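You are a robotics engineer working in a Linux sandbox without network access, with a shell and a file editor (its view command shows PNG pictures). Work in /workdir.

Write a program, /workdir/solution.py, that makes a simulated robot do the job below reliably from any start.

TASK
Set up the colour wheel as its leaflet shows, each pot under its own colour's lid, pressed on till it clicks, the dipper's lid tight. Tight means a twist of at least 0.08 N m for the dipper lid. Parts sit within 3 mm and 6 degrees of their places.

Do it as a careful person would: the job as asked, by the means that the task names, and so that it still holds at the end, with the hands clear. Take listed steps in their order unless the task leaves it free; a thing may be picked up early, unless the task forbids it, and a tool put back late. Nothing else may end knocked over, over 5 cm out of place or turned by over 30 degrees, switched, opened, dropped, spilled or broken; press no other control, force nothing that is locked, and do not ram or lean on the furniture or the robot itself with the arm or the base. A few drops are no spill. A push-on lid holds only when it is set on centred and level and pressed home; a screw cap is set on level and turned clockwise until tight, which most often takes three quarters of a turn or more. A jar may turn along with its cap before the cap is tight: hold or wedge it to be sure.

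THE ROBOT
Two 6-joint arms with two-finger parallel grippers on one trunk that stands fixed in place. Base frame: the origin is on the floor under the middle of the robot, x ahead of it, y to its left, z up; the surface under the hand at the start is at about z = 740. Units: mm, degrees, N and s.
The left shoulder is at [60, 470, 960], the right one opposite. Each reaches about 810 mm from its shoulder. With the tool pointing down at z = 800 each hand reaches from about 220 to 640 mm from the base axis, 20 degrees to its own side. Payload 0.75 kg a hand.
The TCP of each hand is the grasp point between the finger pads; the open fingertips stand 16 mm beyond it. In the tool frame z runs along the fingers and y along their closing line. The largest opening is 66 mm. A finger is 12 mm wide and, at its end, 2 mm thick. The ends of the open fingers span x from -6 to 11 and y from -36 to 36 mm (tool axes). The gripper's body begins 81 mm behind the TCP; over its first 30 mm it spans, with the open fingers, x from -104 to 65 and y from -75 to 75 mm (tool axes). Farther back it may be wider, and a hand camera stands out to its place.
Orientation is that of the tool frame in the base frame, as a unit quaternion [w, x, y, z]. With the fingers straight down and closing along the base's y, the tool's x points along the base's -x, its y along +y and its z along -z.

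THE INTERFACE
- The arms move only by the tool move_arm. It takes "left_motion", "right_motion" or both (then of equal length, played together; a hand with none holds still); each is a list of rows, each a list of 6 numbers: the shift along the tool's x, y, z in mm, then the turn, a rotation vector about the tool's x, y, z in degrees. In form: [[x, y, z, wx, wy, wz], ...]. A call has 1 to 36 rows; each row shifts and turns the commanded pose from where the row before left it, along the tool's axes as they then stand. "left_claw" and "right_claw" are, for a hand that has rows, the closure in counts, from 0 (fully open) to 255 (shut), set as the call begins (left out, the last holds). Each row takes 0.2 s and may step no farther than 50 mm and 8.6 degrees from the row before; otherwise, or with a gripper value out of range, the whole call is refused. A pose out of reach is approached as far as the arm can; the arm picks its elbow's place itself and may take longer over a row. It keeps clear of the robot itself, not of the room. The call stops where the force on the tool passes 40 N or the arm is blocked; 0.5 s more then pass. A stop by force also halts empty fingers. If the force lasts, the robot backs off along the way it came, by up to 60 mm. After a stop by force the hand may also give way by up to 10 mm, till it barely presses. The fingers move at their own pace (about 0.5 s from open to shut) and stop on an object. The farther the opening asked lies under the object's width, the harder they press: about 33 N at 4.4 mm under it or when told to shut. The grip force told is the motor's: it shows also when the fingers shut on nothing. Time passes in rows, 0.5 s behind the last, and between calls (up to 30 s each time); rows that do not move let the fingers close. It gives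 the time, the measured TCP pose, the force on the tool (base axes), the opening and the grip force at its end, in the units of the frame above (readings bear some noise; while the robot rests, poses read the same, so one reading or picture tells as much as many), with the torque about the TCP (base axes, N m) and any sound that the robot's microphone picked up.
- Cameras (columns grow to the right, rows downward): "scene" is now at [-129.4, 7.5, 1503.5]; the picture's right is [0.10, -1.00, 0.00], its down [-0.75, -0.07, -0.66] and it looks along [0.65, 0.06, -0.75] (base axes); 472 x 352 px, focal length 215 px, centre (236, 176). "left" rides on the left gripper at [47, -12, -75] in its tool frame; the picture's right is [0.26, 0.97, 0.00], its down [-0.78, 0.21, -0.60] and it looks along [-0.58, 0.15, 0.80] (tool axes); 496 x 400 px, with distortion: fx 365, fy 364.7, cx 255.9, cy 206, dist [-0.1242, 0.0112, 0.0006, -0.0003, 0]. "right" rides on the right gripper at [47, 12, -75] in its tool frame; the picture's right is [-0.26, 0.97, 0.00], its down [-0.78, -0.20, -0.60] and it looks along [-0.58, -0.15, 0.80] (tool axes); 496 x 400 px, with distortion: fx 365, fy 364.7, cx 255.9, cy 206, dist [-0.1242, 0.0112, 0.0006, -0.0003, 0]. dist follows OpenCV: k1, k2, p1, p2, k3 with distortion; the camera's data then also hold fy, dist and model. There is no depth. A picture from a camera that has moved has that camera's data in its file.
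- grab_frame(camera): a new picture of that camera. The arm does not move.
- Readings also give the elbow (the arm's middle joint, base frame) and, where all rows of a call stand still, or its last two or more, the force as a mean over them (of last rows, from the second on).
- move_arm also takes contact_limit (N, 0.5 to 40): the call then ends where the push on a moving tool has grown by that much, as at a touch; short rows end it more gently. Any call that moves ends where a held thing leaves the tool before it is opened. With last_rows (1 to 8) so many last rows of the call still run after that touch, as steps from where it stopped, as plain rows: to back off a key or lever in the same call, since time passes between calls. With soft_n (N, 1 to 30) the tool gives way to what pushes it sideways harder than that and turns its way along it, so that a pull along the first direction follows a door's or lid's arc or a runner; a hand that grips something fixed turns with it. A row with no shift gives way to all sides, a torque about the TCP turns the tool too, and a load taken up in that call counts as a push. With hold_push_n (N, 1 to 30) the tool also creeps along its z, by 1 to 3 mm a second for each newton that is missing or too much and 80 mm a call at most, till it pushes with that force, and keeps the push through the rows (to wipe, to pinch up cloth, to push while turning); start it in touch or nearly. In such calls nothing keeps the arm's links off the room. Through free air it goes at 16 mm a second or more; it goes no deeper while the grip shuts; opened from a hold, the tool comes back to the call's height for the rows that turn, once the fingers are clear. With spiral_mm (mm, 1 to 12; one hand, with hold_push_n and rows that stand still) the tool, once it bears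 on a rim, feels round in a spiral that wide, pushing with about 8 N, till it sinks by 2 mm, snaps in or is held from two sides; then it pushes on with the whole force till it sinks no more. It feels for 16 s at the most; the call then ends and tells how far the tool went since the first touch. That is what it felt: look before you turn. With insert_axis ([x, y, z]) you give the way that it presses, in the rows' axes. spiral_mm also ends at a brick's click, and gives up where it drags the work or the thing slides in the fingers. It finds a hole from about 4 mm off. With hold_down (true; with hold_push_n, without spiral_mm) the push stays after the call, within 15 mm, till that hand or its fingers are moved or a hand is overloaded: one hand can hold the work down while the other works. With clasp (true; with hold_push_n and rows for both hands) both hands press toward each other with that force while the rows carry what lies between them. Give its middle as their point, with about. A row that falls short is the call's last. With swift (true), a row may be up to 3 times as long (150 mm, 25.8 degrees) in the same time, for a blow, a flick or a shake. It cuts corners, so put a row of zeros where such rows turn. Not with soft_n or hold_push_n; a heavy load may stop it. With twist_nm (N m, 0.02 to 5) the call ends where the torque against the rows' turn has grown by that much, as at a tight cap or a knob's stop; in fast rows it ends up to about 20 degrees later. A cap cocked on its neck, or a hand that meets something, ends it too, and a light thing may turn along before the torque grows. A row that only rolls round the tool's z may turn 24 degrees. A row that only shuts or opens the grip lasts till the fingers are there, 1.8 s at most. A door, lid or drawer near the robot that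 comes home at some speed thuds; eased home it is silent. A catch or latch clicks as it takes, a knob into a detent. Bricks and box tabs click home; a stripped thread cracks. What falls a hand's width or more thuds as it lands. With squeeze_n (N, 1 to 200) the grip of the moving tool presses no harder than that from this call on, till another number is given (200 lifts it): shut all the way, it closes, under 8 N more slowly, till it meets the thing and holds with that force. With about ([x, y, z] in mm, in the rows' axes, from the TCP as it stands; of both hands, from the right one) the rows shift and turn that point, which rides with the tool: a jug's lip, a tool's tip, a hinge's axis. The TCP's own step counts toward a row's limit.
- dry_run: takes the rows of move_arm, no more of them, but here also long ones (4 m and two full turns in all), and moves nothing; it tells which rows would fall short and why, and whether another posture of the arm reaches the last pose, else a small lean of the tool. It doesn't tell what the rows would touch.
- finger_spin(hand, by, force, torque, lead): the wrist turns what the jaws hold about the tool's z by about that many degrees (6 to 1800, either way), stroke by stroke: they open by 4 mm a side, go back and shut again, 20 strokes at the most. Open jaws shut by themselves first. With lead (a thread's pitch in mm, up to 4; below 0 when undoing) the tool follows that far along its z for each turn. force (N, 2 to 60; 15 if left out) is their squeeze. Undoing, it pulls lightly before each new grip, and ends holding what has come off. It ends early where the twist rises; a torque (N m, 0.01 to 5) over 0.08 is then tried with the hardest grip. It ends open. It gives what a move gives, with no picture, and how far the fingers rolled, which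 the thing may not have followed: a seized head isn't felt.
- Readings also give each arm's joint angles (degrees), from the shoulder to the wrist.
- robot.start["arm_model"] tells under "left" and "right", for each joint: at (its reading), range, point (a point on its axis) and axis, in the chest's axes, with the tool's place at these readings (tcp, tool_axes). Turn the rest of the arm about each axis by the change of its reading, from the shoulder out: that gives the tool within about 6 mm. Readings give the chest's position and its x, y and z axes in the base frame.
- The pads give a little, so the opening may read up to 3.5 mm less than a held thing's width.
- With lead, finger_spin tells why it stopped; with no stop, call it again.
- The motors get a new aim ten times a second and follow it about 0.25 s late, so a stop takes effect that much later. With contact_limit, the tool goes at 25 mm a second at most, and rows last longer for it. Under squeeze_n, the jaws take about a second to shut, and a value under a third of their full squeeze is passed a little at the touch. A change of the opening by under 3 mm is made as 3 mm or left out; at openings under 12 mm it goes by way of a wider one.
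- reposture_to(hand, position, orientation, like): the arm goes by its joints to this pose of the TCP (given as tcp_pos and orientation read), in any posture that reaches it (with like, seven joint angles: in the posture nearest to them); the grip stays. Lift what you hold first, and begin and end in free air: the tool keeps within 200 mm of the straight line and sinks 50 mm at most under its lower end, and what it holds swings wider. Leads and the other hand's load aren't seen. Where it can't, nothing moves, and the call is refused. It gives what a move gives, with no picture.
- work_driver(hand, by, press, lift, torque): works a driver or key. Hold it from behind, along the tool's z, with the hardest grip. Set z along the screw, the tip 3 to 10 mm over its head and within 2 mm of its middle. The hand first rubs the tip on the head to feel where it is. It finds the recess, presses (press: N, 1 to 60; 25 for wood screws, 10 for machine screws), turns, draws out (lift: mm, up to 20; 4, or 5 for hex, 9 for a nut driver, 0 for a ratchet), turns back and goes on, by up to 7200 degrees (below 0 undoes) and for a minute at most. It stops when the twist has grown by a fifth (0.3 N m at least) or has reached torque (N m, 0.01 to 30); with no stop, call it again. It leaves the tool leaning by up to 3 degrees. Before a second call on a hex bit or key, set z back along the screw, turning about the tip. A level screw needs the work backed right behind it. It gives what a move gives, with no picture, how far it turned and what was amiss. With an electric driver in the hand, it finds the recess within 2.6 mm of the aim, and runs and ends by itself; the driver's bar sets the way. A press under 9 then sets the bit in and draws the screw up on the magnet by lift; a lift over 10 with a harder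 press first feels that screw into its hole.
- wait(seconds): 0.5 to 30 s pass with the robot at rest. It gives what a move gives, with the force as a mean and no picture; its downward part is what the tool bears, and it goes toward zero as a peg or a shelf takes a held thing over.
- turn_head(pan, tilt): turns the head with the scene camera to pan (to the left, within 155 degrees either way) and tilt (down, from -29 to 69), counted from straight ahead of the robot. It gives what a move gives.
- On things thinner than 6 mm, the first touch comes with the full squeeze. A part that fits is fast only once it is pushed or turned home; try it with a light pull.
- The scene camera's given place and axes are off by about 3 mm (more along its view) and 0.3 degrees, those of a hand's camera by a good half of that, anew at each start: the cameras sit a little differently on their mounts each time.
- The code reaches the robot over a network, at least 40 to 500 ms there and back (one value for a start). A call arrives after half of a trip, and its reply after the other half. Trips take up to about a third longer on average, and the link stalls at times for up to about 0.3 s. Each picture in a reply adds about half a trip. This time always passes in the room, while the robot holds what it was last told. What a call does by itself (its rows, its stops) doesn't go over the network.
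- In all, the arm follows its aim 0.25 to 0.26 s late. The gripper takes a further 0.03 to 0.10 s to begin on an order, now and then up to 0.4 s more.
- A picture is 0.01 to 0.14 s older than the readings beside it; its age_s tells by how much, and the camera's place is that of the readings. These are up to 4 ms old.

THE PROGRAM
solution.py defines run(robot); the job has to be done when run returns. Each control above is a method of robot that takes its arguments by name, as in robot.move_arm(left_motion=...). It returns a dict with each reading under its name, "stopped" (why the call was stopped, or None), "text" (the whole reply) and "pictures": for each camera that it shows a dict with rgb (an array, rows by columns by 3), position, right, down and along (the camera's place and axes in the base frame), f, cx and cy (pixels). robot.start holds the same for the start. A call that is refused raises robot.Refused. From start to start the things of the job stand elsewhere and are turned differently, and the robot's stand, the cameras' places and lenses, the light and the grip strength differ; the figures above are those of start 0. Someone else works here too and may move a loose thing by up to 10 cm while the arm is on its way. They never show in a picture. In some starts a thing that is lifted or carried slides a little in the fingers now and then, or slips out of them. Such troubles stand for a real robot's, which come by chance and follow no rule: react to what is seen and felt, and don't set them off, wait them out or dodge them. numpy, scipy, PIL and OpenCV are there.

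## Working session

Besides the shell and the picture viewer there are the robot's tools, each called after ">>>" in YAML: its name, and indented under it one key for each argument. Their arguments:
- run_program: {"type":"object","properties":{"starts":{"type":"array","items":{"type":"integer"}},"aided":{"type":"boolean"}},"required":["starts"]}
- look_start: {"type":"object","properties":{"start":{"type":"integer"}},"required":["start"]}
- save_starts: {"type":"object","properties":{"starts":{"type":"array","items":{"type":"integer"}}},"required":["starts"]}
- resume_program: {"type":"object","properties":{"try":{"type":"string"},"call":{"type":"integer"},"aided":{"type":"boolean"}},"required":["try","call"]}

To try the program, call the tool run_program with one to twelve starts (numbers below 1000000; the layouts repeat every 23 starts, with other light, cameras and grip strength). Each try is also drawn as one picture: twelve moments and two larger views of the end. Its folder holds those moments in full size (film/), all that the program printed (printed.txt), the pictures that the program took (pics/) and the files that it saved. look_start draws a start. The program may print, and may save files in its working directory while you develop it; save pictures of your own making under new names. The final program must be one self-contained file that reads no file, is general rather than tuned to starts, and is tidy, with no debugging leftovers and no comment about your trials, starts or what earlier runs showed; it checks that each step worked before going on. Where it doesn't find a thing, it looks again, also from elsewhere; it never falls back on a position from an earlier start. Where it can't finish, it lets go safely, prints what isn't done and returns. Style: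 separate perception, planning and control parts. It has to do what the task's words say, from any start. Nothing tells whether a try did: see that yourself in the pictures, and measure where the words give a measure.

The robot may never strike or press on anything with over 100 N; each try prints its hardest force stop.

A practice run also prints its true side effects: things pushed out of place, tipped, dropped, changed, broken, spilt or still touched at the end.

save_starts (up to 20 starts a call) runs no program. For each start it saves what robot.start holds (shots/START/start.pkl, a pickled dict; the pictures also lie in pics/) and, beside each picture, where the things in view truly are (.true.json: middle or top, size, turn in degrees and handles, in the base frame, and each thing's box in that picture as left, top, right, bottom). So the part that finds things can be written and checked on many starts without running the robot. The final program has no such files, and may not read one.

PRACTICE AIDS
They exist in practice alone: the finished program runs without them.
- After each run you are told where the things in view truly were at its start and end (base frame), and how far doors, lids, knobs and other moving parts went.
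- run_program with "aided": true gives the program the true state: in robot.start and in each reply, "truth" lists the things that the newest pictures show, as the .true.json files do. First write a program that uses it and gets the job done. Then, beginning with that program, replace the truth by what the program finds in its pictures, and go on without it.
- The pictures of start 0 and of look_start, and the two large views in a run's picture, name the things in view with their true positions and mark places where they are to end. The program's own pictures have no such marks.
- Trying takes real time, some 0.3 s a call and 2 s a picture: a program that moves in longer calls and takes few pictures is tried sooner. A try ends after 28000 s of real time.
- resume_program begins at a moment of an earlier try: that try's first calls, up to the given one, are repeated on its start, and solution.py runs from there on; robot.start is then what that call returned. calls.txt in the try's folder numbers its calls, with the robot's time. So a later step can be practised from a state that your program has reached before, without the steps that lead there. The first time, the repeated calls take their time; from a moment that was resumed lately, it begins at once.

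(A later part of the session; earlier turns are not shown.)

```bash
cd /workdir && cat src/b_view.py
```

```text
# ======================================================================================
# Perception: pictures and edges
# ======================================================================================

def finger_line(line, side, opening, along):
    """Tool-frame points at the fractions `along` of a line on one finger."""
    points = line[0] + np.asarray(along)[:, None] * (line[1] - line[0])
    return (points + [0.0, opening / 2, 0.0]) * [1.0, side, 1.0]


def camera_pose(picture):
    axes = np.array([picture["right"], picture["down"], picture["along"]], float).T
    return frame(nearest_rotation(axes), picture["position"])


class View:
    """A picture together with the pose of its camera."""

    def __init__(self, picture, pose):
        self.image = np.asarray(picture["rgb"], np.float32)
        self.focal = np.array([picture["f"], picture.get("fy", picture["f"])], float)
        self.centre = np.array([picture["cx"], picture["cy"]], float) - 0.5
        self.distortion = np.array(picture.get("dist", np.zeros(5)), float)
        self.pose = pose
        self.open = np.ones(self.image.shape[:2], np.float32)

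    @property
    def eye(self):
        return self.pose[:3, 3]

    def project(self, points):
        local = (points - self.eye) @ self.pose[:3, :3]
        depth = np.maximum(local[..., 2], 1e-3)
        x, y = local[..., 0] / depth, local[..., 1] / depth
        k1, k2, p1, p2, k3 = self.distortion
        r2 = np.minimum(x * x + y * y, 2.5)
        gain = 1 + r2 * (k1 + r2 * (k2 + r2 * k3))
        bent = np.stack([x * gain + 2 * p1 * x * y + p2 * (r2 + 2 * x * x),
                         y * gain + 2 * p2 * x * y + p1 * (r2 + 2 * y * y)], -1)
        return np.clip(bent * self.focal + self.centre, -1e4, 1e4)

    def rays(self, pixels):
        """Unit directions, in base axes, of the lines of sight through the pixels."""
        pixels = np.asarray(pixels, float)
        matrix = np.diag([*self.focal, 1.0])
        matrix[:2, 2] = self.centre
        flat = cv2.undistortPointsIter(pixels.reshape(-1, 1, 2), matrix, self.distortion,
                                       None, None, (3, 30, 1e-9)).reshape(pixels.shape)
        return unit(np.concatenate([flat, np.ones_like(flat[..., :1])], -1)) @ self.pose[:3, :3].T

    def on_level(self, pixels, z):
        rays = self.rays(pixels)
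        return self.eye + rays * (z - self.eye[2]) / np.minimum(rays[..., 2:], -1e-3)

    def sample(self, pixels, layer=None):
        """Values of the picture, or of a layer of its size, at a list or grid of pixels."""
        grid = np.asarray(pixels, np.float32)
        if grid.ndim == 2:
            return self.sample(grid[None], layer)[0]
        return cv2.remap(self.image if layer is None else layer, grid[..., 0], grid[..., 1],
                         cv2.INTER_LINEAR, borderMode=cv2.BORDER_CONSTANT)

    def shows(self, points):
        return self.sample(self.project(points), self.open) > 0.99

    def without(self, bodies):
        """This view with the convex outlines of some sets of points marked as covered."""
        other = copy.copy(self)
        other.open = self.open.copy()
        for points in bodies:
            if ((points - self.eye) @ self.pose[:3, 2]).min() > 20:
                hull = cv2.convexHull(np.round(self.project(points)).astype(np.int32))
                cv2.fillConvexPoly(other.open, hull, 0.0)
                cv2.polylines(other.open, [hull], True, 0.0, 3)
        return other

    def hide_fingers(self, tool, opening):
        for side in (-1, 1):
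            outline = np.vstack([finger_line(FINGER_FRONT, side, opening, np.linspace(2.8, 0, 12)),
                                 finger_line(FINGER_TIP, side, opening, [1.0, 0.0]),
                                 finger_line(FINGER_BACK, side, opening, np.linspace(0, 1.6, 12))])
            pixels = self.project(apply(tool, outline))
            corner = [pixels[0, 0] + side * 500, pixels[-1, 1] + 500]
            polygon = np.round(np.vstack([pixels, corner])).astype(np.int32)
            cv2.fillPoly(self.open, [polygon], 0.0)
            cv2.polylines(self.open, [polygon], True, 0.0, 5)


def warmth(colours):
    """High on bright wood, low on the grey mat."""
    return 1.5 * np.log(colours[..., 0] + 10) - np.log(colours[..., 2] + 10)


def edge_field(colours, seen):
    """For each point of a picture a complex number, of size 1 on a clear edge, whose angle is twice
    that of the way across the edge, counted from down the picture to its right."""
    colours = cv2.GaussianBlur(np.log(colours + 10), (0, 0), 0.7)
    slope = np.gradient(colours, axis=0) + 1j * np.gradient(colours, axis=1)
    return (slope ** 2).sum(2) / ((np.abs(slope) ** 2).sum(2) + 0.003) * cv2.erode(seen, np.ones((7, 7)))


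class Overhead:
    """A view redrawn as from straight above, on a square grid round a centre and on its level."""

    def __init__(self, view, centre, half, pitch):
        self.pitch, self.centre = pitch, centre
        self.grid = self.offsets(half) + centre
        pixels = view.project(self.grid)
        self.colours = view.sample(pixels)
        self.seen = (view.sample(pixels, view.open) > 0.99).astype(np.float32)

    def offsets(self, half):
        return square_grid(half, self.pitch)

    def mean(self, layer, zone):
        """A layer's mean over a zone round each point, and the share of the zone in view."""
        kernel = (zone / zone.sum()).astype(np.float32)
        total, cover = (cv2.filter2D(a.astype(np.float32), -1, kernel, borderType=cv2.BORDER_CONSTANT)
                        for a in (layer * self.seen, self.seen))
        return total / (cover + 1e-3), cover

    def contrast(self, layer, high, low, least=1.0):
        """How much a layer is higher in one zone than in another; it fades where less than the
        share `least` of them is in view."""
        (first, first_cover), (second, second_cover) = self.mean(layer, high), self.mean(layer, low)
        return (first - second) * np.clip(np.minimum(first_cover, second_cover) / least, 0, 1) ** 4

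    def roundness(self, inner, outer):
        """How well edges run along a ring round each point, from -1 to 1."""
        edges = edge_field(self.colours, self.seen)
        offsets = self.offsets(outer) @ [1, 1j, 0]
        zone = (np.abs(offsets) > inner) & (np.abs(offsets) < outer)
        kernel = zone * np.exp(2j * np.angle(offsets)) / zone.sum()
        return sum(cv2.filter2D(part(edges).astype(np.float32), -1, part(kernel).astype(np.float32),
                                borderType=cv2.BORDER_CONSTANT) for part in (np.real, np.imag))

    def peak(self, layer, reach=np.inf):
        """A layer's highest value within reach of the centre, and its place."""
        layer = np.where(np.abs(self.grid - self.centre).max(2) <= reach, layer, -np.inf)
        index = np.unravel_index(layer.argmax(), layer.shape)
        return layer[index], self.grid[index]


DARKER, BRIGHTER, WHITER, WARMER, ANY = range(5)


class Outline:
    """Edges expected on a body, in its own frame: points, the edges' directions there, the
    way across them, and how the picture changes when going that way."""

    def __init__(self):
        self.points, self.along, self.across = np.zeros((3, 0, 3))
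        self.change = np.zeros(0, int)

    def add(self, points, along, across, change):
        self.points = np.vstack([self.points, points])
        self.along = np.vstack([self.along, np.broadcast_to(along, points.shape)])
        self.across = np.vstack([self.across, np.broadcast_to(across, points.shape)])
        self.change = np.r_[self.change, np.full(len(points), change)]
        return self

    def add_circle(self, centre, radius, count, change, keep=None):
        points, outward = ring(radius, count)
        if keep is not None:
            points, outward = points[keep(outward)], outward[keep(outward)]
        return self.add(points + centre, np.cross(UP, outward), outward, change)


def find_edges(view, pose, outline, span):
    """Looks up to `span` pixels across each point of a posed outline for its edge.
    Gives the edges' pixels, their normals, which were in view and which were found."""
    points = apply(pose, outline.points)
    pixels = view.project(points)
    along = view.project(points + 0.05 * unit(outline.along) @ pose[:3, :3].T) - pixels
    across = view.project(points + 0.05 * outline.across @ pose[:3, :3].T) - pixels
    normals = unit(along[:, ::-1] * [1, -1])
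    normals *= np.where((normals * across).sum(1) < 0, -1, 1)[:, None]
    offsets = np.arange(-span - 3, span + 3.1, 0.5)
    probes = pixels[:, None] + offsets[None, :, None] * normals[:, None]
    clear = view.sample(probes, view.open) > 0.99
    slope = 2 * gaussian_filter1d(view.sample(probes), 2, axis=1, order=1)
    inside = view.sample(pixels - 3 * normals)
    lacking = inside.max(1, keepdims=True) - inside + 1.0
    whitening = (slope * (lacking / lacking.sum(1, keepdims=True))[:, None]).sum(2)
    choices = [-slope.mean(2), slope.mean(2), whitening, slope[..., 0] - slope[..., 2], np.sqrt((slope ** 2).mean(2))]
    strength = np.choose(outline.change[:, None], choices)
    before, middle, after = strength[:, 5:-7], strength[:, 6:-6], strength[:, 7:-5]
    peak = (middle >= before) & (middle > after) & (middle > 2.0) & clear[:, 3:-9] & clear[:, 9:-3]
    enough = np.maximum(8.0, 0.5 * np.where(peak, middle, 0).max(1, keepdims=True))
    score = np.where(peak, np.minimum(middle, enough) * np.exp(-(offsets[6:-6] / span) ** 2), 0)
    best = score.argmax(1)
    a, b, c = (s[np.arange(len(best)), best] for s in (before, middle, after))
    distance = offsets[best + 6] + 0.25 * np.clip((a - c) / np.minimum(a - 2 * b + c, -1e-6), -2, 2)
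    in_view = clear[:, len(offsets) // 2]
    return pixels + distance[:, None] * normals, normals, in_view, in_view & (score.max(1) > 0)


class Fit:
    """A fitted pose, with how many outline points were in view and how many lay on edges."""

    def __init__(self, pose, in_view, matched):
        self.pose, self.in_view, self.matched = pose, in_view, matched

    @property
    def share(self):
        return self.matched / max(self.in_view, 1)


def fit_outline(views, pose, outline, spans, doubt, prior=None, slack=0.8):
    """Fits a body's pose to the edges in one or more views, searching ever closer.
    `doubt` is the spread of the prior pose: shifts and turns along the base axes, or a matrix
    with one such step in each column.
    `outline` may be a function of the view and the pose, for edges that depend on them.
    An edge within `slack` pixels of its place counts as a match."""
    prior = pose if prior is None else prior
    stiffness = np.diag(1 / np.square(doubt)) if np.ndim(doubt) == 1 else np.linalg.inv(doubt @ doubt.T)
    in_view, errors = 0, np.zeros(0)
    for span in spans:
        sightings, in_view = [], 0
        for view in views:
            shape = outline(view, pose) if callable(outline) else outline
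            pixels, normals, visible, found = find_edges(view, pose, shape, span)
            sightings.append((view, shape.points[found], pixels[found], normals[found]))
            in_view += visible.sum()

        def misfit(trial):
            return np.concatenate([((view.project(apply(trial, points)) - pixels) * normals).sum(1)
                                   for view, points, pixels, normals in sightings])

        scale = max(0.75 * slack, span / 3)
        for _ in range(3):
            errors = misfit(pose)
            slopes = np.stack([(misfit(nudged(pose, step)) - errors) / step.sum()
                               for step in np.diag([0.01] * 3 + [1e-4] * 3)], 1)
            weights = 1 / (1 + (errors / scale) ** 2) ** 2 / (2 * scale) ** 2
            pull = slopes.T @ (weights * errors) + stiffness @ step_between(prior, pose)
            pose = nudged(pose, -np.linalg.solve(slopes.T @ (slopes * weights[:, None]) + stiffness, pull))
        errors = misfit(pose)
    return Fit(pose, in_view, int((np.abs(errors) < slack).sum()))


def doubt_of(level, height, tilt, spin):
    """Spread of a pose: mm sideways and in height, degrees of tilt and of spin."""
    return np.array([level, level, height, rad(tilt), rad(tilt), rad(spin)])


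def locate_camera(pictures, mount):
    """The camera's pose on the hand, from the fingers' outline in its (picture, opening)s."""
    views = {View(picture, mount): opening for picture, opening in pictures}

    def fingers(view, _):
        outline = Outline()
        for side in (-1, 1):
            for line, ends, across in ((FINGER_TIP, (0.2, 0.8), (0, -side, 1)),
                                       (FINGER_BACK, (0, 1), (-1, -side, 0)),
                                       (FINGER_FRONT, (0, 1), (1, 0, 1))):
                points = finger_line(line, side, views[view], np.linspace(*ends, 8))
                outline.add(points, points[1] - points[0], across, BRIGHTER)
        return outline

    fits = [fit_outline(list(views), upright(shift), fingers, (12, 6, 3, 2), doubt_of(3, 3, 0.2, 0.2), np.eye(4))
            for shift in cubic_grid(5, 2.5)]
    return inverse(max(fits, key=lambda fit: fit.matched).pose) @ mount


# ======================================================================================
# Perception: the mat and the wheel
# ======================================================================================

def search_mat(view, centre):
    """The pose of the grey mat, which lies under the given point, on the wooden table."""
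    plan = Overhead(view, np.r_[centre[:2], MAT_Z], 800, 6.0)
    best = (-np.inf, None)
    for spin in rad(np.arange(-12, 13, 2)):
        off = (np.abs(plan.offsets(480) @ turn_z(spin))[..., :2] - MAT_HALF).max(2)
        score, place = plan.peak(plan.contrast(warmth(plan.colours), abs(off - 14) < 12, abs(off + 14) < 12, 0.5), 300)
        best = max(best, (score, frame(turn_z(spin), place)), key=lambda found: found[0])
    return best[1]


def mat_outline():
    outline = Outline()
    for outward in direction(np.arange(4) * np.pi / 2):
        along = np.cross(UP, outward)
        spread = np.abs(along[:2]) @ MAT_HALF - 15
        points = outward * np.r_[MAT_HALF, 0.0] + np.arange(-spread, spread, 12)[:, None] * along
        outline.add(points, along, outward, WARMER)
    return outline


def well_direction(colour):
    """Direction of a colour's well in the wheel's frame, whose x points at the yellow dot."""
    return direction(-COLOURS.index(colour) * np.pi / 4)


def wheel_outline(empty_wells=COLOURS, empty_socket=True, dots=True):
    outline = Outline().add_circle(0.0, WHEEL_RADIUS, 160, DARKER)
    for colour in empty_wells:
        outline.add_circle(WELL_RING * well_direction(colour), WELL_RADIUS, 36, BRIGHTER)
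    for colour in DOTTED if dots else ():
        outline.add_circle(DOT_RING * well_direction(colour), DOT_RADIUS, 20, ANY)
    for normal in direction(np.pi / 6 + np.arange(6 if empty_socket else 0) * np.pi / 3):
        along = np.cross(UP, normal)
        outline.add(SOCKET_APOTHEM * normal + np.linspace(-11, 11, 10)[:, None] * along,
                    along, normal, BRIGHTER)
    return outline


def search_wheel(view, guess, reach, empty_wells=COLOURS):
    """Finds the bright wheel and its dark wells within `reach` of a guessed pose and within a
    sixteenth of a turn.  Gives its pose and its contrast, about 1 at best."""
    plan = Overhead(view, guess[:3, 3], reach + WHEEL_RADIUS + 14, 1.5)
    light = np.log(plan.colours.mean(2) + 10)
    wood = (plan.colours[..., 0] > 1.15 * plan.colours[..., 2]).astype(np.float32)
    radius = np.linalg.norm(plan.offsets(23), axis=2)
    well = (np.tanh(2 * plan.contrast(light, abs(radius - 20) < 2.5, radius < 14))
            * plan.mean(wood, radius < 22.5)[0] ** 4)
    radius = np.linalg.norm(plan.offsets(WHEEL_RADIUS + 14), axis=2) - WHEEL_RADIUS
    rim = np.tanh(4 * plan.contrast(warmth(plan.colours), abs(radius + 7) < 5, abs(radius - 8) < 5, least=0.3))
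    best = (-np.inf, guess)
    for spin in rad(np.arange(-21, 24, 3)):
        rotation = turn_z(spin) @ guess[:3, :3]
        shifts = [np.round(WELL_RING / plan.pitch * rotation @ well_direction(c)).astype(int) for c in empty_wells]
        total = (3 * rim + sum(np.roll(well, -shift[:2], (0, 1)) for shift in shifts)) / (3 + len(shifts))
        score, place = plan.peak(total - 0.02 * abs(spin), reach)
        best = max(best, (score, frame(rotation, place)), key=lambda found: found[0])
    return best[1], best[0]


def recognise_wheel(view, guess, outline, spans, least):
    """The wheel's pose near a guess, where at least so many points of its outline match; None if it
    isn't there.  It is also sought up to a centimetre off, where a match has to be a clear one."""
    doubt, prior = doubt_of(6, 1.0, 0.3, 4), levelled(guess, WHEEL_Z)
    fit = fit_outline([view], guess, outline, spans, doubt, prior)
    if fit.share < 0.55:
        fits = [fit_outline([view], shifted(guess, step), outline, (12, 6, 3, 2), doubt, prior)
                for step in ring(7.0, 6)[0]]
        fit, least = max(fits, key=lambda fit: fit.matched), max(least, 40)
    return fit.pose if fit.matched >= least and fit.share >= 0.55 else None


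def orient_wheel(views, pose):
    """Turns a wheel pose by eighths so that its x points at the yellow dot."""
    spots = np.vstack([np.zeros((1, 3)), ring(2.5, 6)[0]])
    tints = np.zeros((8, 3))
    for view in views:
        for index, colour in enumerate(COLOURS):
            dot = apply(pose, DOT_RING * well_direction(colour) + spots)
            wood = apply(pose, DOT_RING * turn_z(0.2) @ well_direction(colour) + spots)
            if view.shows(np.vstack([dot, wood])).all():
                dot, wood = (np.log(view.sample(view.project(p)).mean(0) + 10) for p in (dot, wood))
                tints[index] += dot - wood
    tints -= tints.mean(1, keepdims=True)
    expected = {"yellow": (0.3, 0.5, -0.8), "red": (0.8, -0.6, -0.2), "blue": (-0.6, -0.2, 0.8)}
    scores = [sum(tints[(COLOURS.index(colour) + k) % 8] @ expected[colour] for colour in DOTTED)
              for k in range(8)]
    return pose @ frame(turn_z(-np.argmax(scores) * np.pi / 4), 0.0)


def sight_bare_wheel(view, guess, oriented):
    """The empty wheel's pose as a camera sees it whose own pose is far from sure; None if it
    isn't there.  Unless the guess is `oriented`, its turn is found from the dots."""
    doubt = doubt_of(10, 10, 5, 5)
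    pose, contrast = search_wheel(view, guess, 140)
    if contrast < 0.3:
        return None
    pose = fit_outline([view], pose, wheel_outline(empty_socket=False, dots=False), (14, 10, 6, 4), doubt).pose
    fit = fit_outline([view], pose if oriented else orient_wheel([view], pose), wheel_outline(), (8, 5, 3, 2), doubt)
    return fit.pose if fit.matched > 120 and fit.share > 0.55 else None


ArmModel = namedtuple("ArmModel", "chain mount sightings")
ARM_DOUBT = np.r_[rad([1.0, 0.6, 0.6, 2.5, 2.0, 4.0]), [1.5] * 3, 1.2, 1.2, 0.4, [0.3] * 3, rad([0.2] * 3)]


def fit_arms(models, wheel):
    """Fits the errors of one arm or both to their sightings of the wheel, each being joint angles
    and the wheel's pose as seen from the camera.  Gives each arm's true chain and camera mount,
    the wheel's pose and the greatest misfit in mm."""
    spread = np.r_[doubt_of(30, 0.2, 0.05, 10), np.tile(ARM_DOUBT, len(models))]
    weights = np.outer([2.5 / max(1.0, np.linalg.norm(seen[:3, 3]) / 200)
                        for model in models for _, seen in model.sightings], [1, 1, 1, 150, 150, 150])

    def unpack(scaled):
        errors = scaled * spread
        return ([(model.chain.corrected(own[:12]), nudged(model.mount, own[12:]))
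                 for model, own in zip(models, errors[6:].reshape(len(models), -1))], nudged(wheel, errors[:6]))

    def steps(scaled):
        truths, true_wheel = unpack(scaled)
        return np.array([step_between(true_wheel, chain.pose(angles) @ mount @ seen)
                         for model, (chain, mount) in zip(models, truths) for angles, seen in model.sightings])

    best = least_squares(lambda scaled: np.r_[scaled, (steps(scaled) * weights).ravel()], np.zeros(len(spread)),
                         method="lm", xtol=1e-4, ftol=1e-4).x
    return (*unpack(best), np.abs(steps(best)[:, :3]).max())
```

```bash
cd /workdir && cat src/d_plan.py
```

```text
# ======================================================================================
# Planning: what stands where, and where the hand fits
# ======================================================================================

SAFE_Z = 824.0
STANDOFF = 50.0
HOVER = 43.0


@lru_cache(maxsize=None)
def hand_shape(opening):
    """Points over the hand in the tool frame, and the margin that each should keep."""
    z = np.array([16.5, 12, 6, 0, -8, -16, -26, -36, -48, -60, -70, -81.0])
    rear, front, thick = -1.7 + 0.36 * (z - 16.5), 8.2 - 0.2 * (z - 16.5), 2.4 - 0.43 * (z - 16.5)
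    corners = [(rear, 0 * z), (front, 0 * z), (rear, thick), ((rear + front) / 2, thick), (front, thick)]
    fingers = [np.c_[x, side * (opening / 2 + out), z] for x, out in corners for side in (-1, 1)]
    x, y = (a.ravel() for a in np.meshgrid(np.linspace(-104, 65, 12), np.linspace(-75, 75, 11)))
    rim = (np.abs(y) == 75) | (x == -104) | (x == 65)
    body = [np.c_[x, y, np.full(len(x), -81.0)], np.c_[x, y, np.full(len(x), -111.0)][rim]]
    camera = [[x, y, -69.0] for x in (52.0, 66.0) for y in (-22.0, -8.0, 8.0, 22.0)]
    wrist = [ring(45.0, 8, z)[0] for z in (-160.0, -220.0)]
    points = np.vstack(fingers + body + [camera] + wrist)
    return points, 0.03 * (TIP[2] - points[:, 2])


def part_shape(kind):
    """Points on the edges of a part, in its own frame."""
    return np.vstack([ring(kind.radius, 16, z)[0] for z in (0.0, -kind.height)])


def seat_of(part):
    """Pose of a part that sits in its place, in the wheel's frame; lids are just laid on."""
    if part.colour:
        height = POT.height + (LID_LAID if part.kind is LID else 0.0)
        return upright(WELL_RING * well_direction(part.colour) + (height - WELL_DEPTH) * UP)
    height = DIPPER.height + (CAP_LAID if part.kind is CAP else 0.0)
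    return frame(turn_z(np.pi / 6), (height - WELL_DEPTH) * UP)


def sits(pose, seat):
    """Whether a part in that pose sits well in a seat."""
    off = pose[:3, 3] - seat[:3, 3]
    return np.hypot(*off[:2]) < 2.8 and abs(off[2]) < 2.8 and tilt_of(pose) < rad(5)


def base_of(part):
    """The part that a lid closes; None for other parts."""
    return {LID: Part(POT, part.colour), CAP: THE_DIPPER}.get(part.kind)


class Table:
    """The mat, the wheel, the loose parts and the parts that sit in the wheel."""

    def __init__(self, mat, wheel):
        self.mat, self.wheel = mat, wheel
        self.loose = {}
        self.seated = {}

    def poses(self):
        return {**self.loose, **{part: self.wheel @ seat for part, seat in self.seated.items()}}

    def seat(self, part):
        """Where a part is to be laid; a lid goes where the part that it closes really sits."""
        seat = seat_of(part)
        if base_of(part) in self.seated:
            seat[:2, 3] = self.seated[base_of(part)][:2, 3]
        return self.wheel @ seat

    def sunk(self, part, points):
        """How deep points of a part lie under the ground, or in another part that is seated or of its colour."""
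        depths = self.floor(points, -4.0) - WELL_DEPTH * (self.off_wheel(points) < 0) - points[..., 2]
        for other, pose in self.poses().items():
            if other != part and (other in self.seated or other.colour == part.colour):
                x, y, z = np.moveaxis(apply(inverse(pose), points), -1, 0)
                inside = np.min([other.kind.width / 2 - np.hypot(x, y), -z, other.kind.height + z], 0)
                depths = np.maximum(depths, inside)
        return depths

    def allows(self, part, pose):
        """Whether a part could be in that pose, given the other parts and what lies under it."""
        edges, middle = apply(pose, part_shape(part.kind)), middle_of(part.kind, pose)
        return bool(self.sunk(part, edges).max() < 4.0 and self.sunk(part, middle) < 2.5)

    def hiding(self, part, middle, eye):
        """Points over each of the other parts that may hide a part from an eye, if its middle is there."""
        return [apply(pose, part_shape(other.kind)) for other, pose in self.poses().items()
                if other != part and np.linalg.norm(pose[:3, 3] - middle) < 100 and pose[2, 3] > middle[2] + 1.5
                and (eye - middle)[:2] @ (pose[:3, 3] - middle)[:2] > 0]

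    def empty_wells(self):
        return [colour for colour in COLOURS if Part(POT, colour) not in self.seated]

    def on_mat(self, points):
        """Points in the mat's frame."""
        return apply(inverse(self.mat), points)

    def off_mat(self, points):
        """How far outside the mat's edge the points lie; negative over it."""
        return (np.abs(self.on_mat(points)[..., :2]) - MAT_HALF).max(-1)

    def off_wheel(self, points):
        return np.linalg.norm(points[..., :2] - self.wheel[:2, 3], axis=-1) - WHEEL_RADIUS

    def holds(self, points):
        """Whether the points lie over the part of the table that can be worked on."""
        local = self.on_mat(points)
        return (points[..., 0] > STAND_FRONT) & (local[..., 0] < MAT_HALF[0] + 10) & (np.abs(local[..., 1]) < 560)

    def floor(self, points, margin=0.0):
        """Height of what lies under the points, or within a margin of them."""
        return np.where(self.off_wheel(points) < margin, WHEEL_Z,
                        np.where(self.off_mat(points) < margin, MAT_Z, TABLE_Z))

    def settled(self, kind, pose):
        """A part's pose, set squarely on what lies under it if it nearly stands or lies so."""
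        tilt = tilt_of(pose) - wrap(tilt_of(pose), np.pi / 2)
        rotation, middle = turn_z(heading(pose[:3, 2])) @ turn_y(tilt), middle_of(kind, pose)
        square = frame(rotation, middle + kind.height / 2 * rotation[:, 2])
        gap = apply(square, part_shape(kind))[:, 2].min() - self.floor(middle)
        if abs(tilt - tilt_of(pose)) < rad(5 if self.off_wheel(middle) < 0 else 10) and abs(gap) < 2.8:
            return shifted(square, -gap * UP)
        return stance(pose[:3, 3], pose[:3, 2])

    def skyline(self, points):
        """Height of the highest thing near each point.  Loose parts get the wider berth."""
        heights = np.where(points[:, 0] < STAND_FRONT + 12, STAND_TOP, np.maximum(self.floor(points, 12.0), MAT_Z))
        for part, pose in self.poses().items():
            distances = np.linalg.norm((points - middle_of(part.kind, pose))[:, :2], axis=1)
            near = distances < part.kind.radius + (28 if part in self.loose else 12)
            heights = np.maximum(heights, near * apply(pose, part_shape(part.kind))[:, 2].max())
        return heights

    def room(self, points, margins=0.0, without=None):
        """Least distance from the points to a part, the robot's stand or the leaflet, which leans back
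        behind the mat; negative inside these, and -inf if the points dig into what lies under them."""
        if (points[:, 2] + 2 - 2 * margins < self.floor(points)).any():
            return -np.inf
        leaflet = MAT_HALF[0] + 15 + 0.3 * (points[:, 2] - TABLE_Z) - self.on_mat(points)[:, 0]
        stand = np.maximum(points[:, 0] - STAND_FRONT, points[:, 2] - STAND_TOP) - 2 * margins
        room = (np.minimum(leaflet, stand) - margins).min()
        middle = points.mean(0)
        for part, pose in self.poses().items():
            if part != without and np.linalg.norm(pose[:2, 3] - middle[:2]) < 220:
                local = (points - pose[:3, 3]) @ pose[:3, :3]
                radius = DIPPER.width / 2 if part is THE_DIPPER and part in self.seated else part.kind.radius
                aside = np.hypot(local[:, 0], local[:, 1]) - radius
                beyond = np.maximum(local[:, 2], -part.kind.height - local[:, 2])
                distances = np.where(np.minimum(aside, beyond) > 0, np.hypot(aside, beyond), np.maximum(aside, beyond))
                room = min(room, (distances - margins).min())
        return room

    def free_spots(self, part):
        """Poses in which a part could stand with room round it, those between the arms first."""
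        others = np.array([pose[:2, 3] for other, pose in self.poses().items() if other != part] or [[0, 0]])
        spots = []
        for x in -MAT_HALF[0] + np.array([-100.0, -50.0, 45.0, 100.0, 160.0]):
            for y in np.arange(-360.0, 361.0, 40.0):
                spot = apply(self.mat, [x, y, 0.0])
                spot[2] = self.floor(spot) + part.kind.height
                room = min(np.linalg.norm(others - spot[:2], axis=1).min() - 20, self.off_wheel(spot))
                if room > part.kind.radius + 20:
                    spots.append(upright(spot))
        return sorted(spots, key=lambda spot: abs(spot[1, 3]) + 2 * abs(spot[0, 3] - 330))


def lift_needed(arm, tool):
    """How far the tool has to rise till the hand and its load are higher than any part can be."""
    return max(0.0, SAFE_Z - apply(tool, arm.shape())[:, 2].min())


def swinging(arm, start, goal, most_turn, least_count):
    """The tool's rotations on its way from one pose to another.  They follow the joints, which keeps the
    wrist from stretching out."""
    first, last = arm.chain.solve(start), arm.chain.solve(goal)
    count = int(max(least_count, np.abs(last - first)[3:].max() / most_turn)) + 2
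    return [arm.chain.pose(angles)[:3, :3] for angles in np.linspace(first, last, count)]


def crossing(arm, goal):
    """Poses that lead straight from above the tool to above the goal, clear of all parts."""
    def raised(tool):
        return shifted(tool, lift_needed(arm, tool) * UP)

    start, goal = raised(arm.pose), raised(goal)
    rotations = swinging(arm, start, goal, 0.5, np.linalg.norm(goal[:3, 3] - start[:3, 3]) / 150)
    return [raised(frame(*pose)) for pose in zip(rotations, np.linspace(start[:3, 3], goal[:3, 3], len(rotations)))]


def skirting(start, gate, goal, radius):
    """A level way that leads round a circle about the origin to a gate and from there straight to the
    goal: a cost, which is highest inside the circle, the way's corners, and how far along it they lie."""
    band = np.linspace(start, gate, 16)
    for _ in range(100):
        band[1:-1] = (band[:-2] + band[2:]) / 2
        band = unit(band) * np.maximum(np.linalg.norm(band, axis=1, keepdims=True), radius)
    corners = np.vstack([start, band, goal])
    lengths = np.r_[0.0, np.linalg.norm(np.diff(corners, axis=0), axis=1).cumsum()]
    return lengths[-1] + 4 * (lengths[-1] - lengths[-2]), corners, lengths


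def carrying(arm, table, goal):
    """A crossing with a load.  It keeps low and, as far as the arm reaches, beside the wheel, so that a
    part that slips has a short fall onto flat ground, where it is just clear of the fingers."""
    gap = arm.load.kind.depth + arm.load.kind.inset + 3
    centre, level = table.wheel[:2, 3], min(arm.pose[2, 3], goal[2, 3])
    start, end = arm.pose[:2, 3] - centre, goal[:2, 3] - centre
    radius = min(WHEEL_RADIUS + arm.load.kind.radius + 20, np.linalg.norm([start, end], axis=1).max())
    ways = [skirting(start, gate, end, radius) for gate in (end, start, *ring(radius, 16)[0][:, :2])]
    paths = []
    for _, corners, lengths in sorted(ways, key=lambda way: way[0]):
        rotations = swinging(arm, arm.pose, goal, 0.15, lengths[-1] / 25)
        stations = np.linspace(0, lengths[-1], len(rotations))
        xs, ys = (np.interp(stations, lengths, values) for values in (centre + corners).T)
        tools = [frame(rotation, [x, y, level]) for rotation, x, y in zip(rotations, xs, ys)]
        shapes = [apply(tool, arm.shape()) for tool in tools]
        lifts = np.array([(table.skyline(points) + gap - points[:, 2]).max() for points in shapes])
        paths.append([shifted(tool, max(0.0, lift) * UP) for tool, lift in zip(tools, maximum_filter1d(lifts, 3))])
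        if all(map(arm.reaches, paths[-1])):
            return paths[-1]
    return min([*paths, crossing(arm, goal)], key=lambda path: max(map(arm.overreach, path)))


def parking(arm):
    return frame(attitude(0.0, 0.0), arm.chain.shoulder + [230.0, 0.0, -10.0])


def survey_spots(table, sweep):
    """Points to look at, row by row; each of three sweeps covers the gaps of those before it."""
    xs, ys = (((-225, -75, 75), range(340, -341, -170)), ((-225, -75, 75), range(-425, 426, 170)),
              ((-290, -150, 0), range(480, -481, -120)))[sweep]
    return [apply(table.mat, [x, y, 8.0]) for row, y in enumerate(ys) for x in xs[::-1 if row % 2 else 1]]


def viewpoint(arm, table, target, distance, yaw=0.0, pitch=0.0, roll=0.0, high=0.15):
    """A tool pose, clear of everything, from which the hand's camera sees the target `high` of
    its focal length above the picture's middle.  None if the arm has no such pose."""
    spot = apply(arm.mount, distance * unit(np.array([0.0, -high, 1.0])))
    points, margins = hand_shape(FULL_OPENING)
    for extra in rad(np.arange(0, 75, 3)):
        rotation = attitude(heading(target - arm.chain.shoulder) + yaw, pitch + extra) @ turn_z(roll)
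        tool = frame(rotation, target - rotation @ spot)
        tool = shifted(tool, lift_needed(arm, tool) * UP)
        if arm.reaches(tool, rad(22)) and table.room(apply(tool, points), margins) > 10:
            return tool
    return None


# ======================================================================================
# Planning: grasps and ways to the wheel
# ======================================================================================

SPINS = rad(np.arange(0, 360, 10))
# How far the fingers lean in a grasp and, at the end of the reach, how far short of a part's middle they pinch.
LEANS = rad([-46, -38, -25, -12, 0, 8, 16, 22, 27, 31, 35, 40, 45, 50, 55, 55, 55, 57])
SHORTFALLS = np.r_[np.zeros(len(LEANS) - 3), 4.0, 8.0, 10.0]
SEATING_LEANS = np.flatnonzero((LEANS > rad(-15)) & (LEANS < rad(42)))
SEATING_COSTS = (np.maximum(0.0, LEANS[:, None] - rad(22)) / rad(6)) ** 2
RESTING_COST = 4.0
MOST_DROP = 6.0
LEAST_GAP = 6.0
STROKE = rad(90)
WELL_SLACK = WELL_RADIUS - 6.0

Move = namedtuple("Move", "cost arm grasp goal")
NO_MOVE = Move(np.inf, None, None, None)
Drag = namedtuple("Drag", "cost arm tool shift blockers")


def grasp_on(kind, spin, lean, shortfall=0.0):
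    """Pose of the tool in a part's frame."""
    rotation, pinch = attitude(spin, lean), -kind.depth * UP - shortfall * direction(spin)
    return frame(rotation, pinch - rotation @ (TIP + [4 * np.sin(lean), 0.0, -kind.inset]))


def strain(arm, tool):
    """How awkward a pose is for the arm's joints; inf if it is out of reach.  A nearly straight
    elbow counts extra, for there the readings are least to be trusted."""
    if not arm.reaches(tool):
        return np.inf
    _, lean, bend, twist, wrist, roll = np.degrees(arm.chain.solve(tool))
    pitch = np.degrees(np.arccos(min(1.0, -tool[2, 2])))
    excesses = ((lean - 76) / 2, (45 - bend) / 16, (28 - bend) / 3, (30 - wrist) / 10, (pitch - 15) / 18)
    return sum(max(0.0, excess) ** 2 for excess in excesses) + (twist / 60) ** 2 + (roll / 120) ** 2


def room_round(table, part, tool, opening):
    """The room that the open hand has round a part, in this pose and on its way in."""
    points, margins = hand_shape(opening)
    points = np.vstack([apply(backed(tool, distance), points) for distance in (0.0, 15.0)])
    return table.room(points, np.r_[margins, margins], part)


def opening_for(table, part, tool):
    """The opening with which to come down on a part: the wider, the more room the hand has to spare."""
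    usual = part.kind.opening
    openings = (usual + extra for extra, least in ((8.0, 4.0), (4.0, 4.0), (0.0, 1.0))
                if room_round(table, part, tool, usual + 2 * extra) > least)
    return next(openings, part.kind.width + LEAST_GAP)


def effort(arm, table, part, tool, tight=False):
    """How awkward it is to have the open hand round a part in this pose; inf if it can't be.  In a tight
    spot the jaws are barely open, and the fingers may brush past the part's neighbours."""
    cost, off = strain(arm, tool), backed(tool, STANDOFF)
    if not (np.isfinite(cost) and arm.reaches(off) and arm.reaches(shifted(off, HOVER * UP))):
        return np.inf
    room = room_round(table, part, tool, part.kind.width + LEAST_GAP if tight else part.kind.opening)
    return cost + (max(0.0, 8 - room) / 2.5) ** 2 if room > (-5.0 if tight else 1.0) else np.inf


def spin_costs(table, pose):
    """What each spin of a grasp costs.  Near the table the jaws should close level, which leaves
    only two good spins for a part that leans or lies there."""
    level = rad(15 if table.off_wheel(pose[:3, 3]) > 0 else 60) < tilt_of(pose) < rad(165)
    return 10.0 * level * (np.abs(np.sin(SPINS)) > 0.01)


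def efforts(arm, table, part, pose, leans):
    """The effort of the better grasps on a part that stands so, by lean and spin."""
    costs, extras = np.full((len(LEANS), len(SPINS)), np.inf), spin_costs(table, pose)
    for i in leans:
        tools = [pose @ grasp_on(part.kind, spin, LEANS[i], SHORTFALLS[i]) for spin in SPINS]
        for least, j in sorted((strain(arm, tool) + extras[j], j) for j, tool in enumerate(tools)):
            if least < costs[i].min() + (3.0 if part.kind is DIPPER else 0.0):
                costs[i, j] = effort(arm, table, part, tools[j]) + extras[j]
    return costs + SHORTFALLS[:, None] / 2


def best_move(arm, part, taking, giving, goal):
    """Pairs the efforts of taking a part and of giving it up.  A round part may be given up at
    any spin; the dipper's foot fits only every sixth of a turn."""
    period = len(SPINS) // 6 if part.kind is DIPPER else 1
    giving = giving.reshape(len(LEANS), -1, period).min(1)
    costs = taking + np.tile(giving, len(SPINS) // period) + (np.minimum(LEANS, 0)[:, None] / 0.6) ** 2
    i, j = np.unravel_index(costs.argmin(), costs.shape)
    return Move(costs[i, j], arm, grasp_on(part.kind, SPINS[j], LEANS[i], SHORTFALLS[i]), goal)


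def usable(costs):
    return np.flatnonzero(np.isfinite(costs).any(1))


def cheapest(moves):
    return min([NO_MOVE, *moves], key=lambda move: move.cost)


def plan_move(arms, table, part, direct=True):
    """The next move of a loose part: to its seat (goal None) or, where no hand can well take it
    there, to a spot from which one can.  Its cost is that of the whole way; inf if there is none.
    A tipped dipper is stood up first, for only then does the turn of its foot show."""
    direct = direct and not (part is THE_DIPPER and tilt_of(table.loose[part]) > TIPPED)
    seat = shifted(table.seat(part), (0.0 if base_of(part) else MOST_DROP) * UP)
    taking = {arm: efforts(arm, table, part, table.loose[part], range(len(LEANS))) for arm in arms}
    seating = {arm: efforts(arm, table, part, seat, SEATING_LEANS) + SEATING_COSTS for arm in arms}
    best = cheapest(best_move(arm, part, taking[arm], seating[arm], None) for arm in arms if direct)
    least = RESTING_COST + min(c.min() for c in taking.values()) + min(c.min() for c in seating.values())
    for count, spot in enumerate(table.free_spots(part) if np.isfinite(least) else ()):
        if best.cost < least + 1.0 + count / 4:
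            break
        resting = {arm: efforts(arm, table, part, spot, np.union1d(usable(taking[arm]), usable(seating[arm])))
                   for arm in arms}
        first = cheapest(best_move(arm, part, taking[arm], resting[arm], spot) for arm in arms)
        second = cheapest(best_move(arm, part, resting[arm], seating[arm], None) for arm in arms)
        best = cheapest([best, first._replace(cost=first.cost + second.cost + RESTING_COST)])
    if lies(table.loose[part]) and min(c.min() for c in taking.values()) > 8.0:
        shift = plan_lying_move(arms, table, part)
        return shift if np.isfinite(shift.cost) else best
    return best


def plan_lying_move(arms, table, part):
    """A move for a part that lies or stands on its head.  It is laid where a hand can slant onto its top to stand
    it up or, failing that, stood on its head where a hand can slant onto it to lay it down."""
    def easiest(arm, pose, grasp, most_extra=0.0):
        grasps = [frame(turn_z(spin), 0.0) @ grasp for spin in SPINS]
        return cheapest(Move(effort(arm, table, part, pose @ grasp) + extra, arm, grasp, pose)
                        for grasp, extra in zip(grasps, spin_costs(table, pose)) if extra <= most_extra)

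    def handiest(poses, grasp, count):
        moves = [cheapest(easiest(arm, pose, grasp) for arm in arms) for pose in poses]
        return [move for move in sorted(moves, key=lambda move: move.cost)[:count] if move.arm]

    kind, spots, under = part.kind, table.free_spots(part), upside_down(part.kind)
    lying = [stance(spot[:3, 3] + (kind.radius - kind.height) * UP, -direction(yaw))
             for spot in spots for yaw in rad([-60, -30, 0, 30, 60])]
    next_moves = handiest(lying, grasp_on(kind, 0.0, rad(-38)), 12)
    next_moves += [move._replace(cost=move.cost + 30.0)
                   for move in handiest([spot @ under for spot in spots[:20]], under @ grasp_on(kind, 0.0, rad(52)), 4)]
    grasps = [grasp_on(kind._replace(depth=depth), 0.0, lean) for lean in rad([-105, -90, -75, -60, 75, 90, 105])
              for depth in np.arange(kind.depth, 0.7 * kind.height, 6.5)]
    grasps += [under @ grasp_on(kind, 0.0, lean) for lean in rad([-40, 0, 20, 35, 45, 52])]
    takes = [(easiest(arm, table.loose[part], grasp, np.inf), grasp) for arm in arms for grasp in grasps]
    return cheapest(Move(take.cost + easiest(take.arm, later.goal, grasp).cost + later.cost,
                         take.arm, take.grasp, later.goal)
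                    for take, grasp in takes if take.arm for later in next_moves)


def plan_rescue(arms, table, part):
    """A move that takes a part out of a tight spot, with the fingers' very ends and at any slant."""
    pose, rotations = table.loose[part], [attitude(spin, lean) for spin in SPINS for lean in SPINS]
    grasps = [(frame(rotation, -depth * part.kind.height * UP - rotation @ (TIP + [aside, 0.0, -1.5])),
               (aside / 3) ** 2 + 10 * abs(depth - 0.5))
              for rotation in rotations if pose[2, :3] @ rotation[:, 2] < -0.4
              for depth in (0.3, 0.5, 0.7) for aside in range(-6, 7, 3)]
    return cheapest(Move(effort(arm, table, part, pose @ grasp, tight=True) + extra, arm, grasp, spot)
                    for spot in table.free_spots(part)[:1] for arm in arms for grasp, extra in grasps)


def shut_in(arms, table, part):
    """Whether a part that can be taken now will be hard to take once those before it are seated."""
    def ease(state):
        return min(efforts(arm, state, part, table.loose[part], range(len(LEANS))).min() for arm in arms)

    later = Table(table.mat, table.wheel)
    later.seated = {other: seat_of(other) for other in STEPS[:STEPS.index(part)]}
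    later.loose = {other: pose for other, pose in table.loose.items() if other not in later.seated}
    return table.off_wheel(table.loose[part][:3, 3]) < 150 and ease(later) > ease(table) + 3.0


def blocker_of(arms, table, part):
    """A loose neighbour that keeps the hands from a part and can itself be moved; None if none."""
    def distance(other):
        return np.linalg.norm(table.loose[other][:3, 3] - table.loose[part][:3, 3])

    for other in sorted(table.loose, key=distance)[1:4]:
        cleared = copy.copy(table)
        cleared.loose = {key: pose for key, pose in table.loose.items() if key != other}
        if plan_move(arms, cleared, part).arm and plan_move(arms, table, other, direct=False).arm:
            return other
    return None


def plan_release(arm, table, goal, drops, most_turn=np.pi):
    """The tool's pose for letting go of the arm's load at one of `drops` above a goal, turned no
    farther than `most_turn` from how it is now; None if there is none."""
    part = arm.load
    spins = SPINS[::len(SPINS) // 6] if part.kind is DIPPER else SPINS
    if lies(goal) and not overturned(goal):
        spins = np.array([0.5, 1.5]) * np.pi - heading(arm.held[1, :3])
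    options = [(drop / 3, shifted(goal, drop * UP) @ frame(turn_z(spin), 0.0) @ inverse(arm.held))
               for drop in drops for spin in spins]
    costs = [extra + effort(arm, table, part, tool) if np.linalg.norm(step_between(arm.pose, tool)[3:]) <= most_turn
             else np.inf for extra, tool in options]
    return options[int(np.argmin(costs))][1] if np.isfinite(min(costs)) else None


def plan_riddance(arm, table):
    """The tool's pose in which its load just touches a free spot, turned so that it has the least way to
    topple; None if there is none."""
    def touching(spot, spin, lean):
        rotation = attitude(heading(spot - arm.chain.shoulder) + spin, lean)
        lowest = (np.vstack([FINGER_TIP, *arm.load_shape()]) @ rotation[2]).min()
        return frame(rotation, np.r_[spot[:2], table.floor(spot) + 1.0 - lowest])

    def cost(tool):
        tilt = tilt_of(tool @ arm.held)
        topple = wrap(tilt, np.pi if base_of(arm.load) else np.pi / 2)
        return effort(arm, table, arm.load, tool) + (topple / rad(10)) ** 2 + 3 * tilt

    best = min((touching(spot[:3, 3], spin, lean) for spot in table.free_spots(arm.load)
                for spin in (0.0, np.pi) for lean in np.unique(LEANS)), key=cost, default=None)
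    return best if best is not None and np.isfinite(cost(best)) else None


def seats_in_reach(arms, wheel, most_lean):
    """Whether every well has a hand that can bring a pot over it with fingers that lean no farther."""
    def reached(top):
        return any(arm.reaches(shifted(grasp_on(POT, heading(top - arm.chain.shoulder), lean), top))
                   for arm in arms for lean in (0.0, most_lean / 2, most_lean))

    return all(reached((wheel @ seat_of(Part(POT, colour)))[:3, 3] + MOST_DROP * UP) for colour in COLOURS)


def plan_drag(arms, table):
    """The shortest drag, by shut fingers in an empty well, that brings all wells within reach.
    It goes along the well's own direction, which leaves the wheel's turn as it is.  None if there is none."""
    points, margins = hand_shape(0.0)
    drags = []
    for colour in table.empty_wells():
        way = table.wheel[:3, :3] @ well_direction(colour)
        length = next((length for length in range(15, 121, 5)
                       if seats_in_reach(arms, shifted(table.wheel, length * way), rad(33))), None)
        if length is None or table.off_mat(table.wheel[:3, 3] + length * way) > -WHEEL_RADIUS:
            continue
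        path = table.wheel[:2, 3] + np.linspace(0, length, 9)[:, None] * way[:2]
        blockers = [part for part, pose in table.loose.items()
                    if np.linalg.norm(path - pose[:2, 3], axis=1).min() < WHEEL_RADIUS + part.kind.radius + 8]
        well = table.wheel[:3, 3] + WELL_RING * way - 7 * UP
        for arm in arms:
            for lean in rad([0, 8, 16, 24]):
                rotation = attitude(heading(well - arm.chain.shoulder), lean)
                tool = frame(rotation, well - rotation @ TIP)
                if table.room(apply(shifted(tool, 8 * UP), points), margins) > 4:
                    cost = strain(arm, tool) + length / 3 + 6 * len(blockers)
                    drags.append(Drag(cost, arm, tool, (length + WELL_SLACK) * way, blockers))
    return min((drag for drag in drags if np.isfinite(drag.cost)), key=lambda drag: drag.cost, default=None)


def hovering(tool):
    """A pose above a place of release, from which the camera sees past the load onto its seat."""
    return shifted(tool, HOVER * UP - tool[:3, :3] @ [17.0, 0.0, 40.0] * [1, 1, 0])


def plan_strokes(arms, table, cap):
    """The arm, and the tool's poses along a clockwise stroke, for screwing a cap that stands so."""
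    strokes = []
    for arm in arms:
        spins = heading(cap[:3, 3] - arm.chain.shoulder) + np.linspace(STROKE / 2, -STROKE / 2, 19)
        for lean in LEANS[LEANS > 0]:
            tools = [upright(cap[:3, 3]) @ grasp_on(CAP, spin, lean) for spin in spins]
            strokes.append((max(effort(arm, table, THE_CAP, tool) for tool in tools[::6]), arm, tools))
    cost, arm, tools = min(strokes, key=lambda stroke: stroke[0])
    return (arm, tools) if np.isfinite(cost) else (None, None)
```

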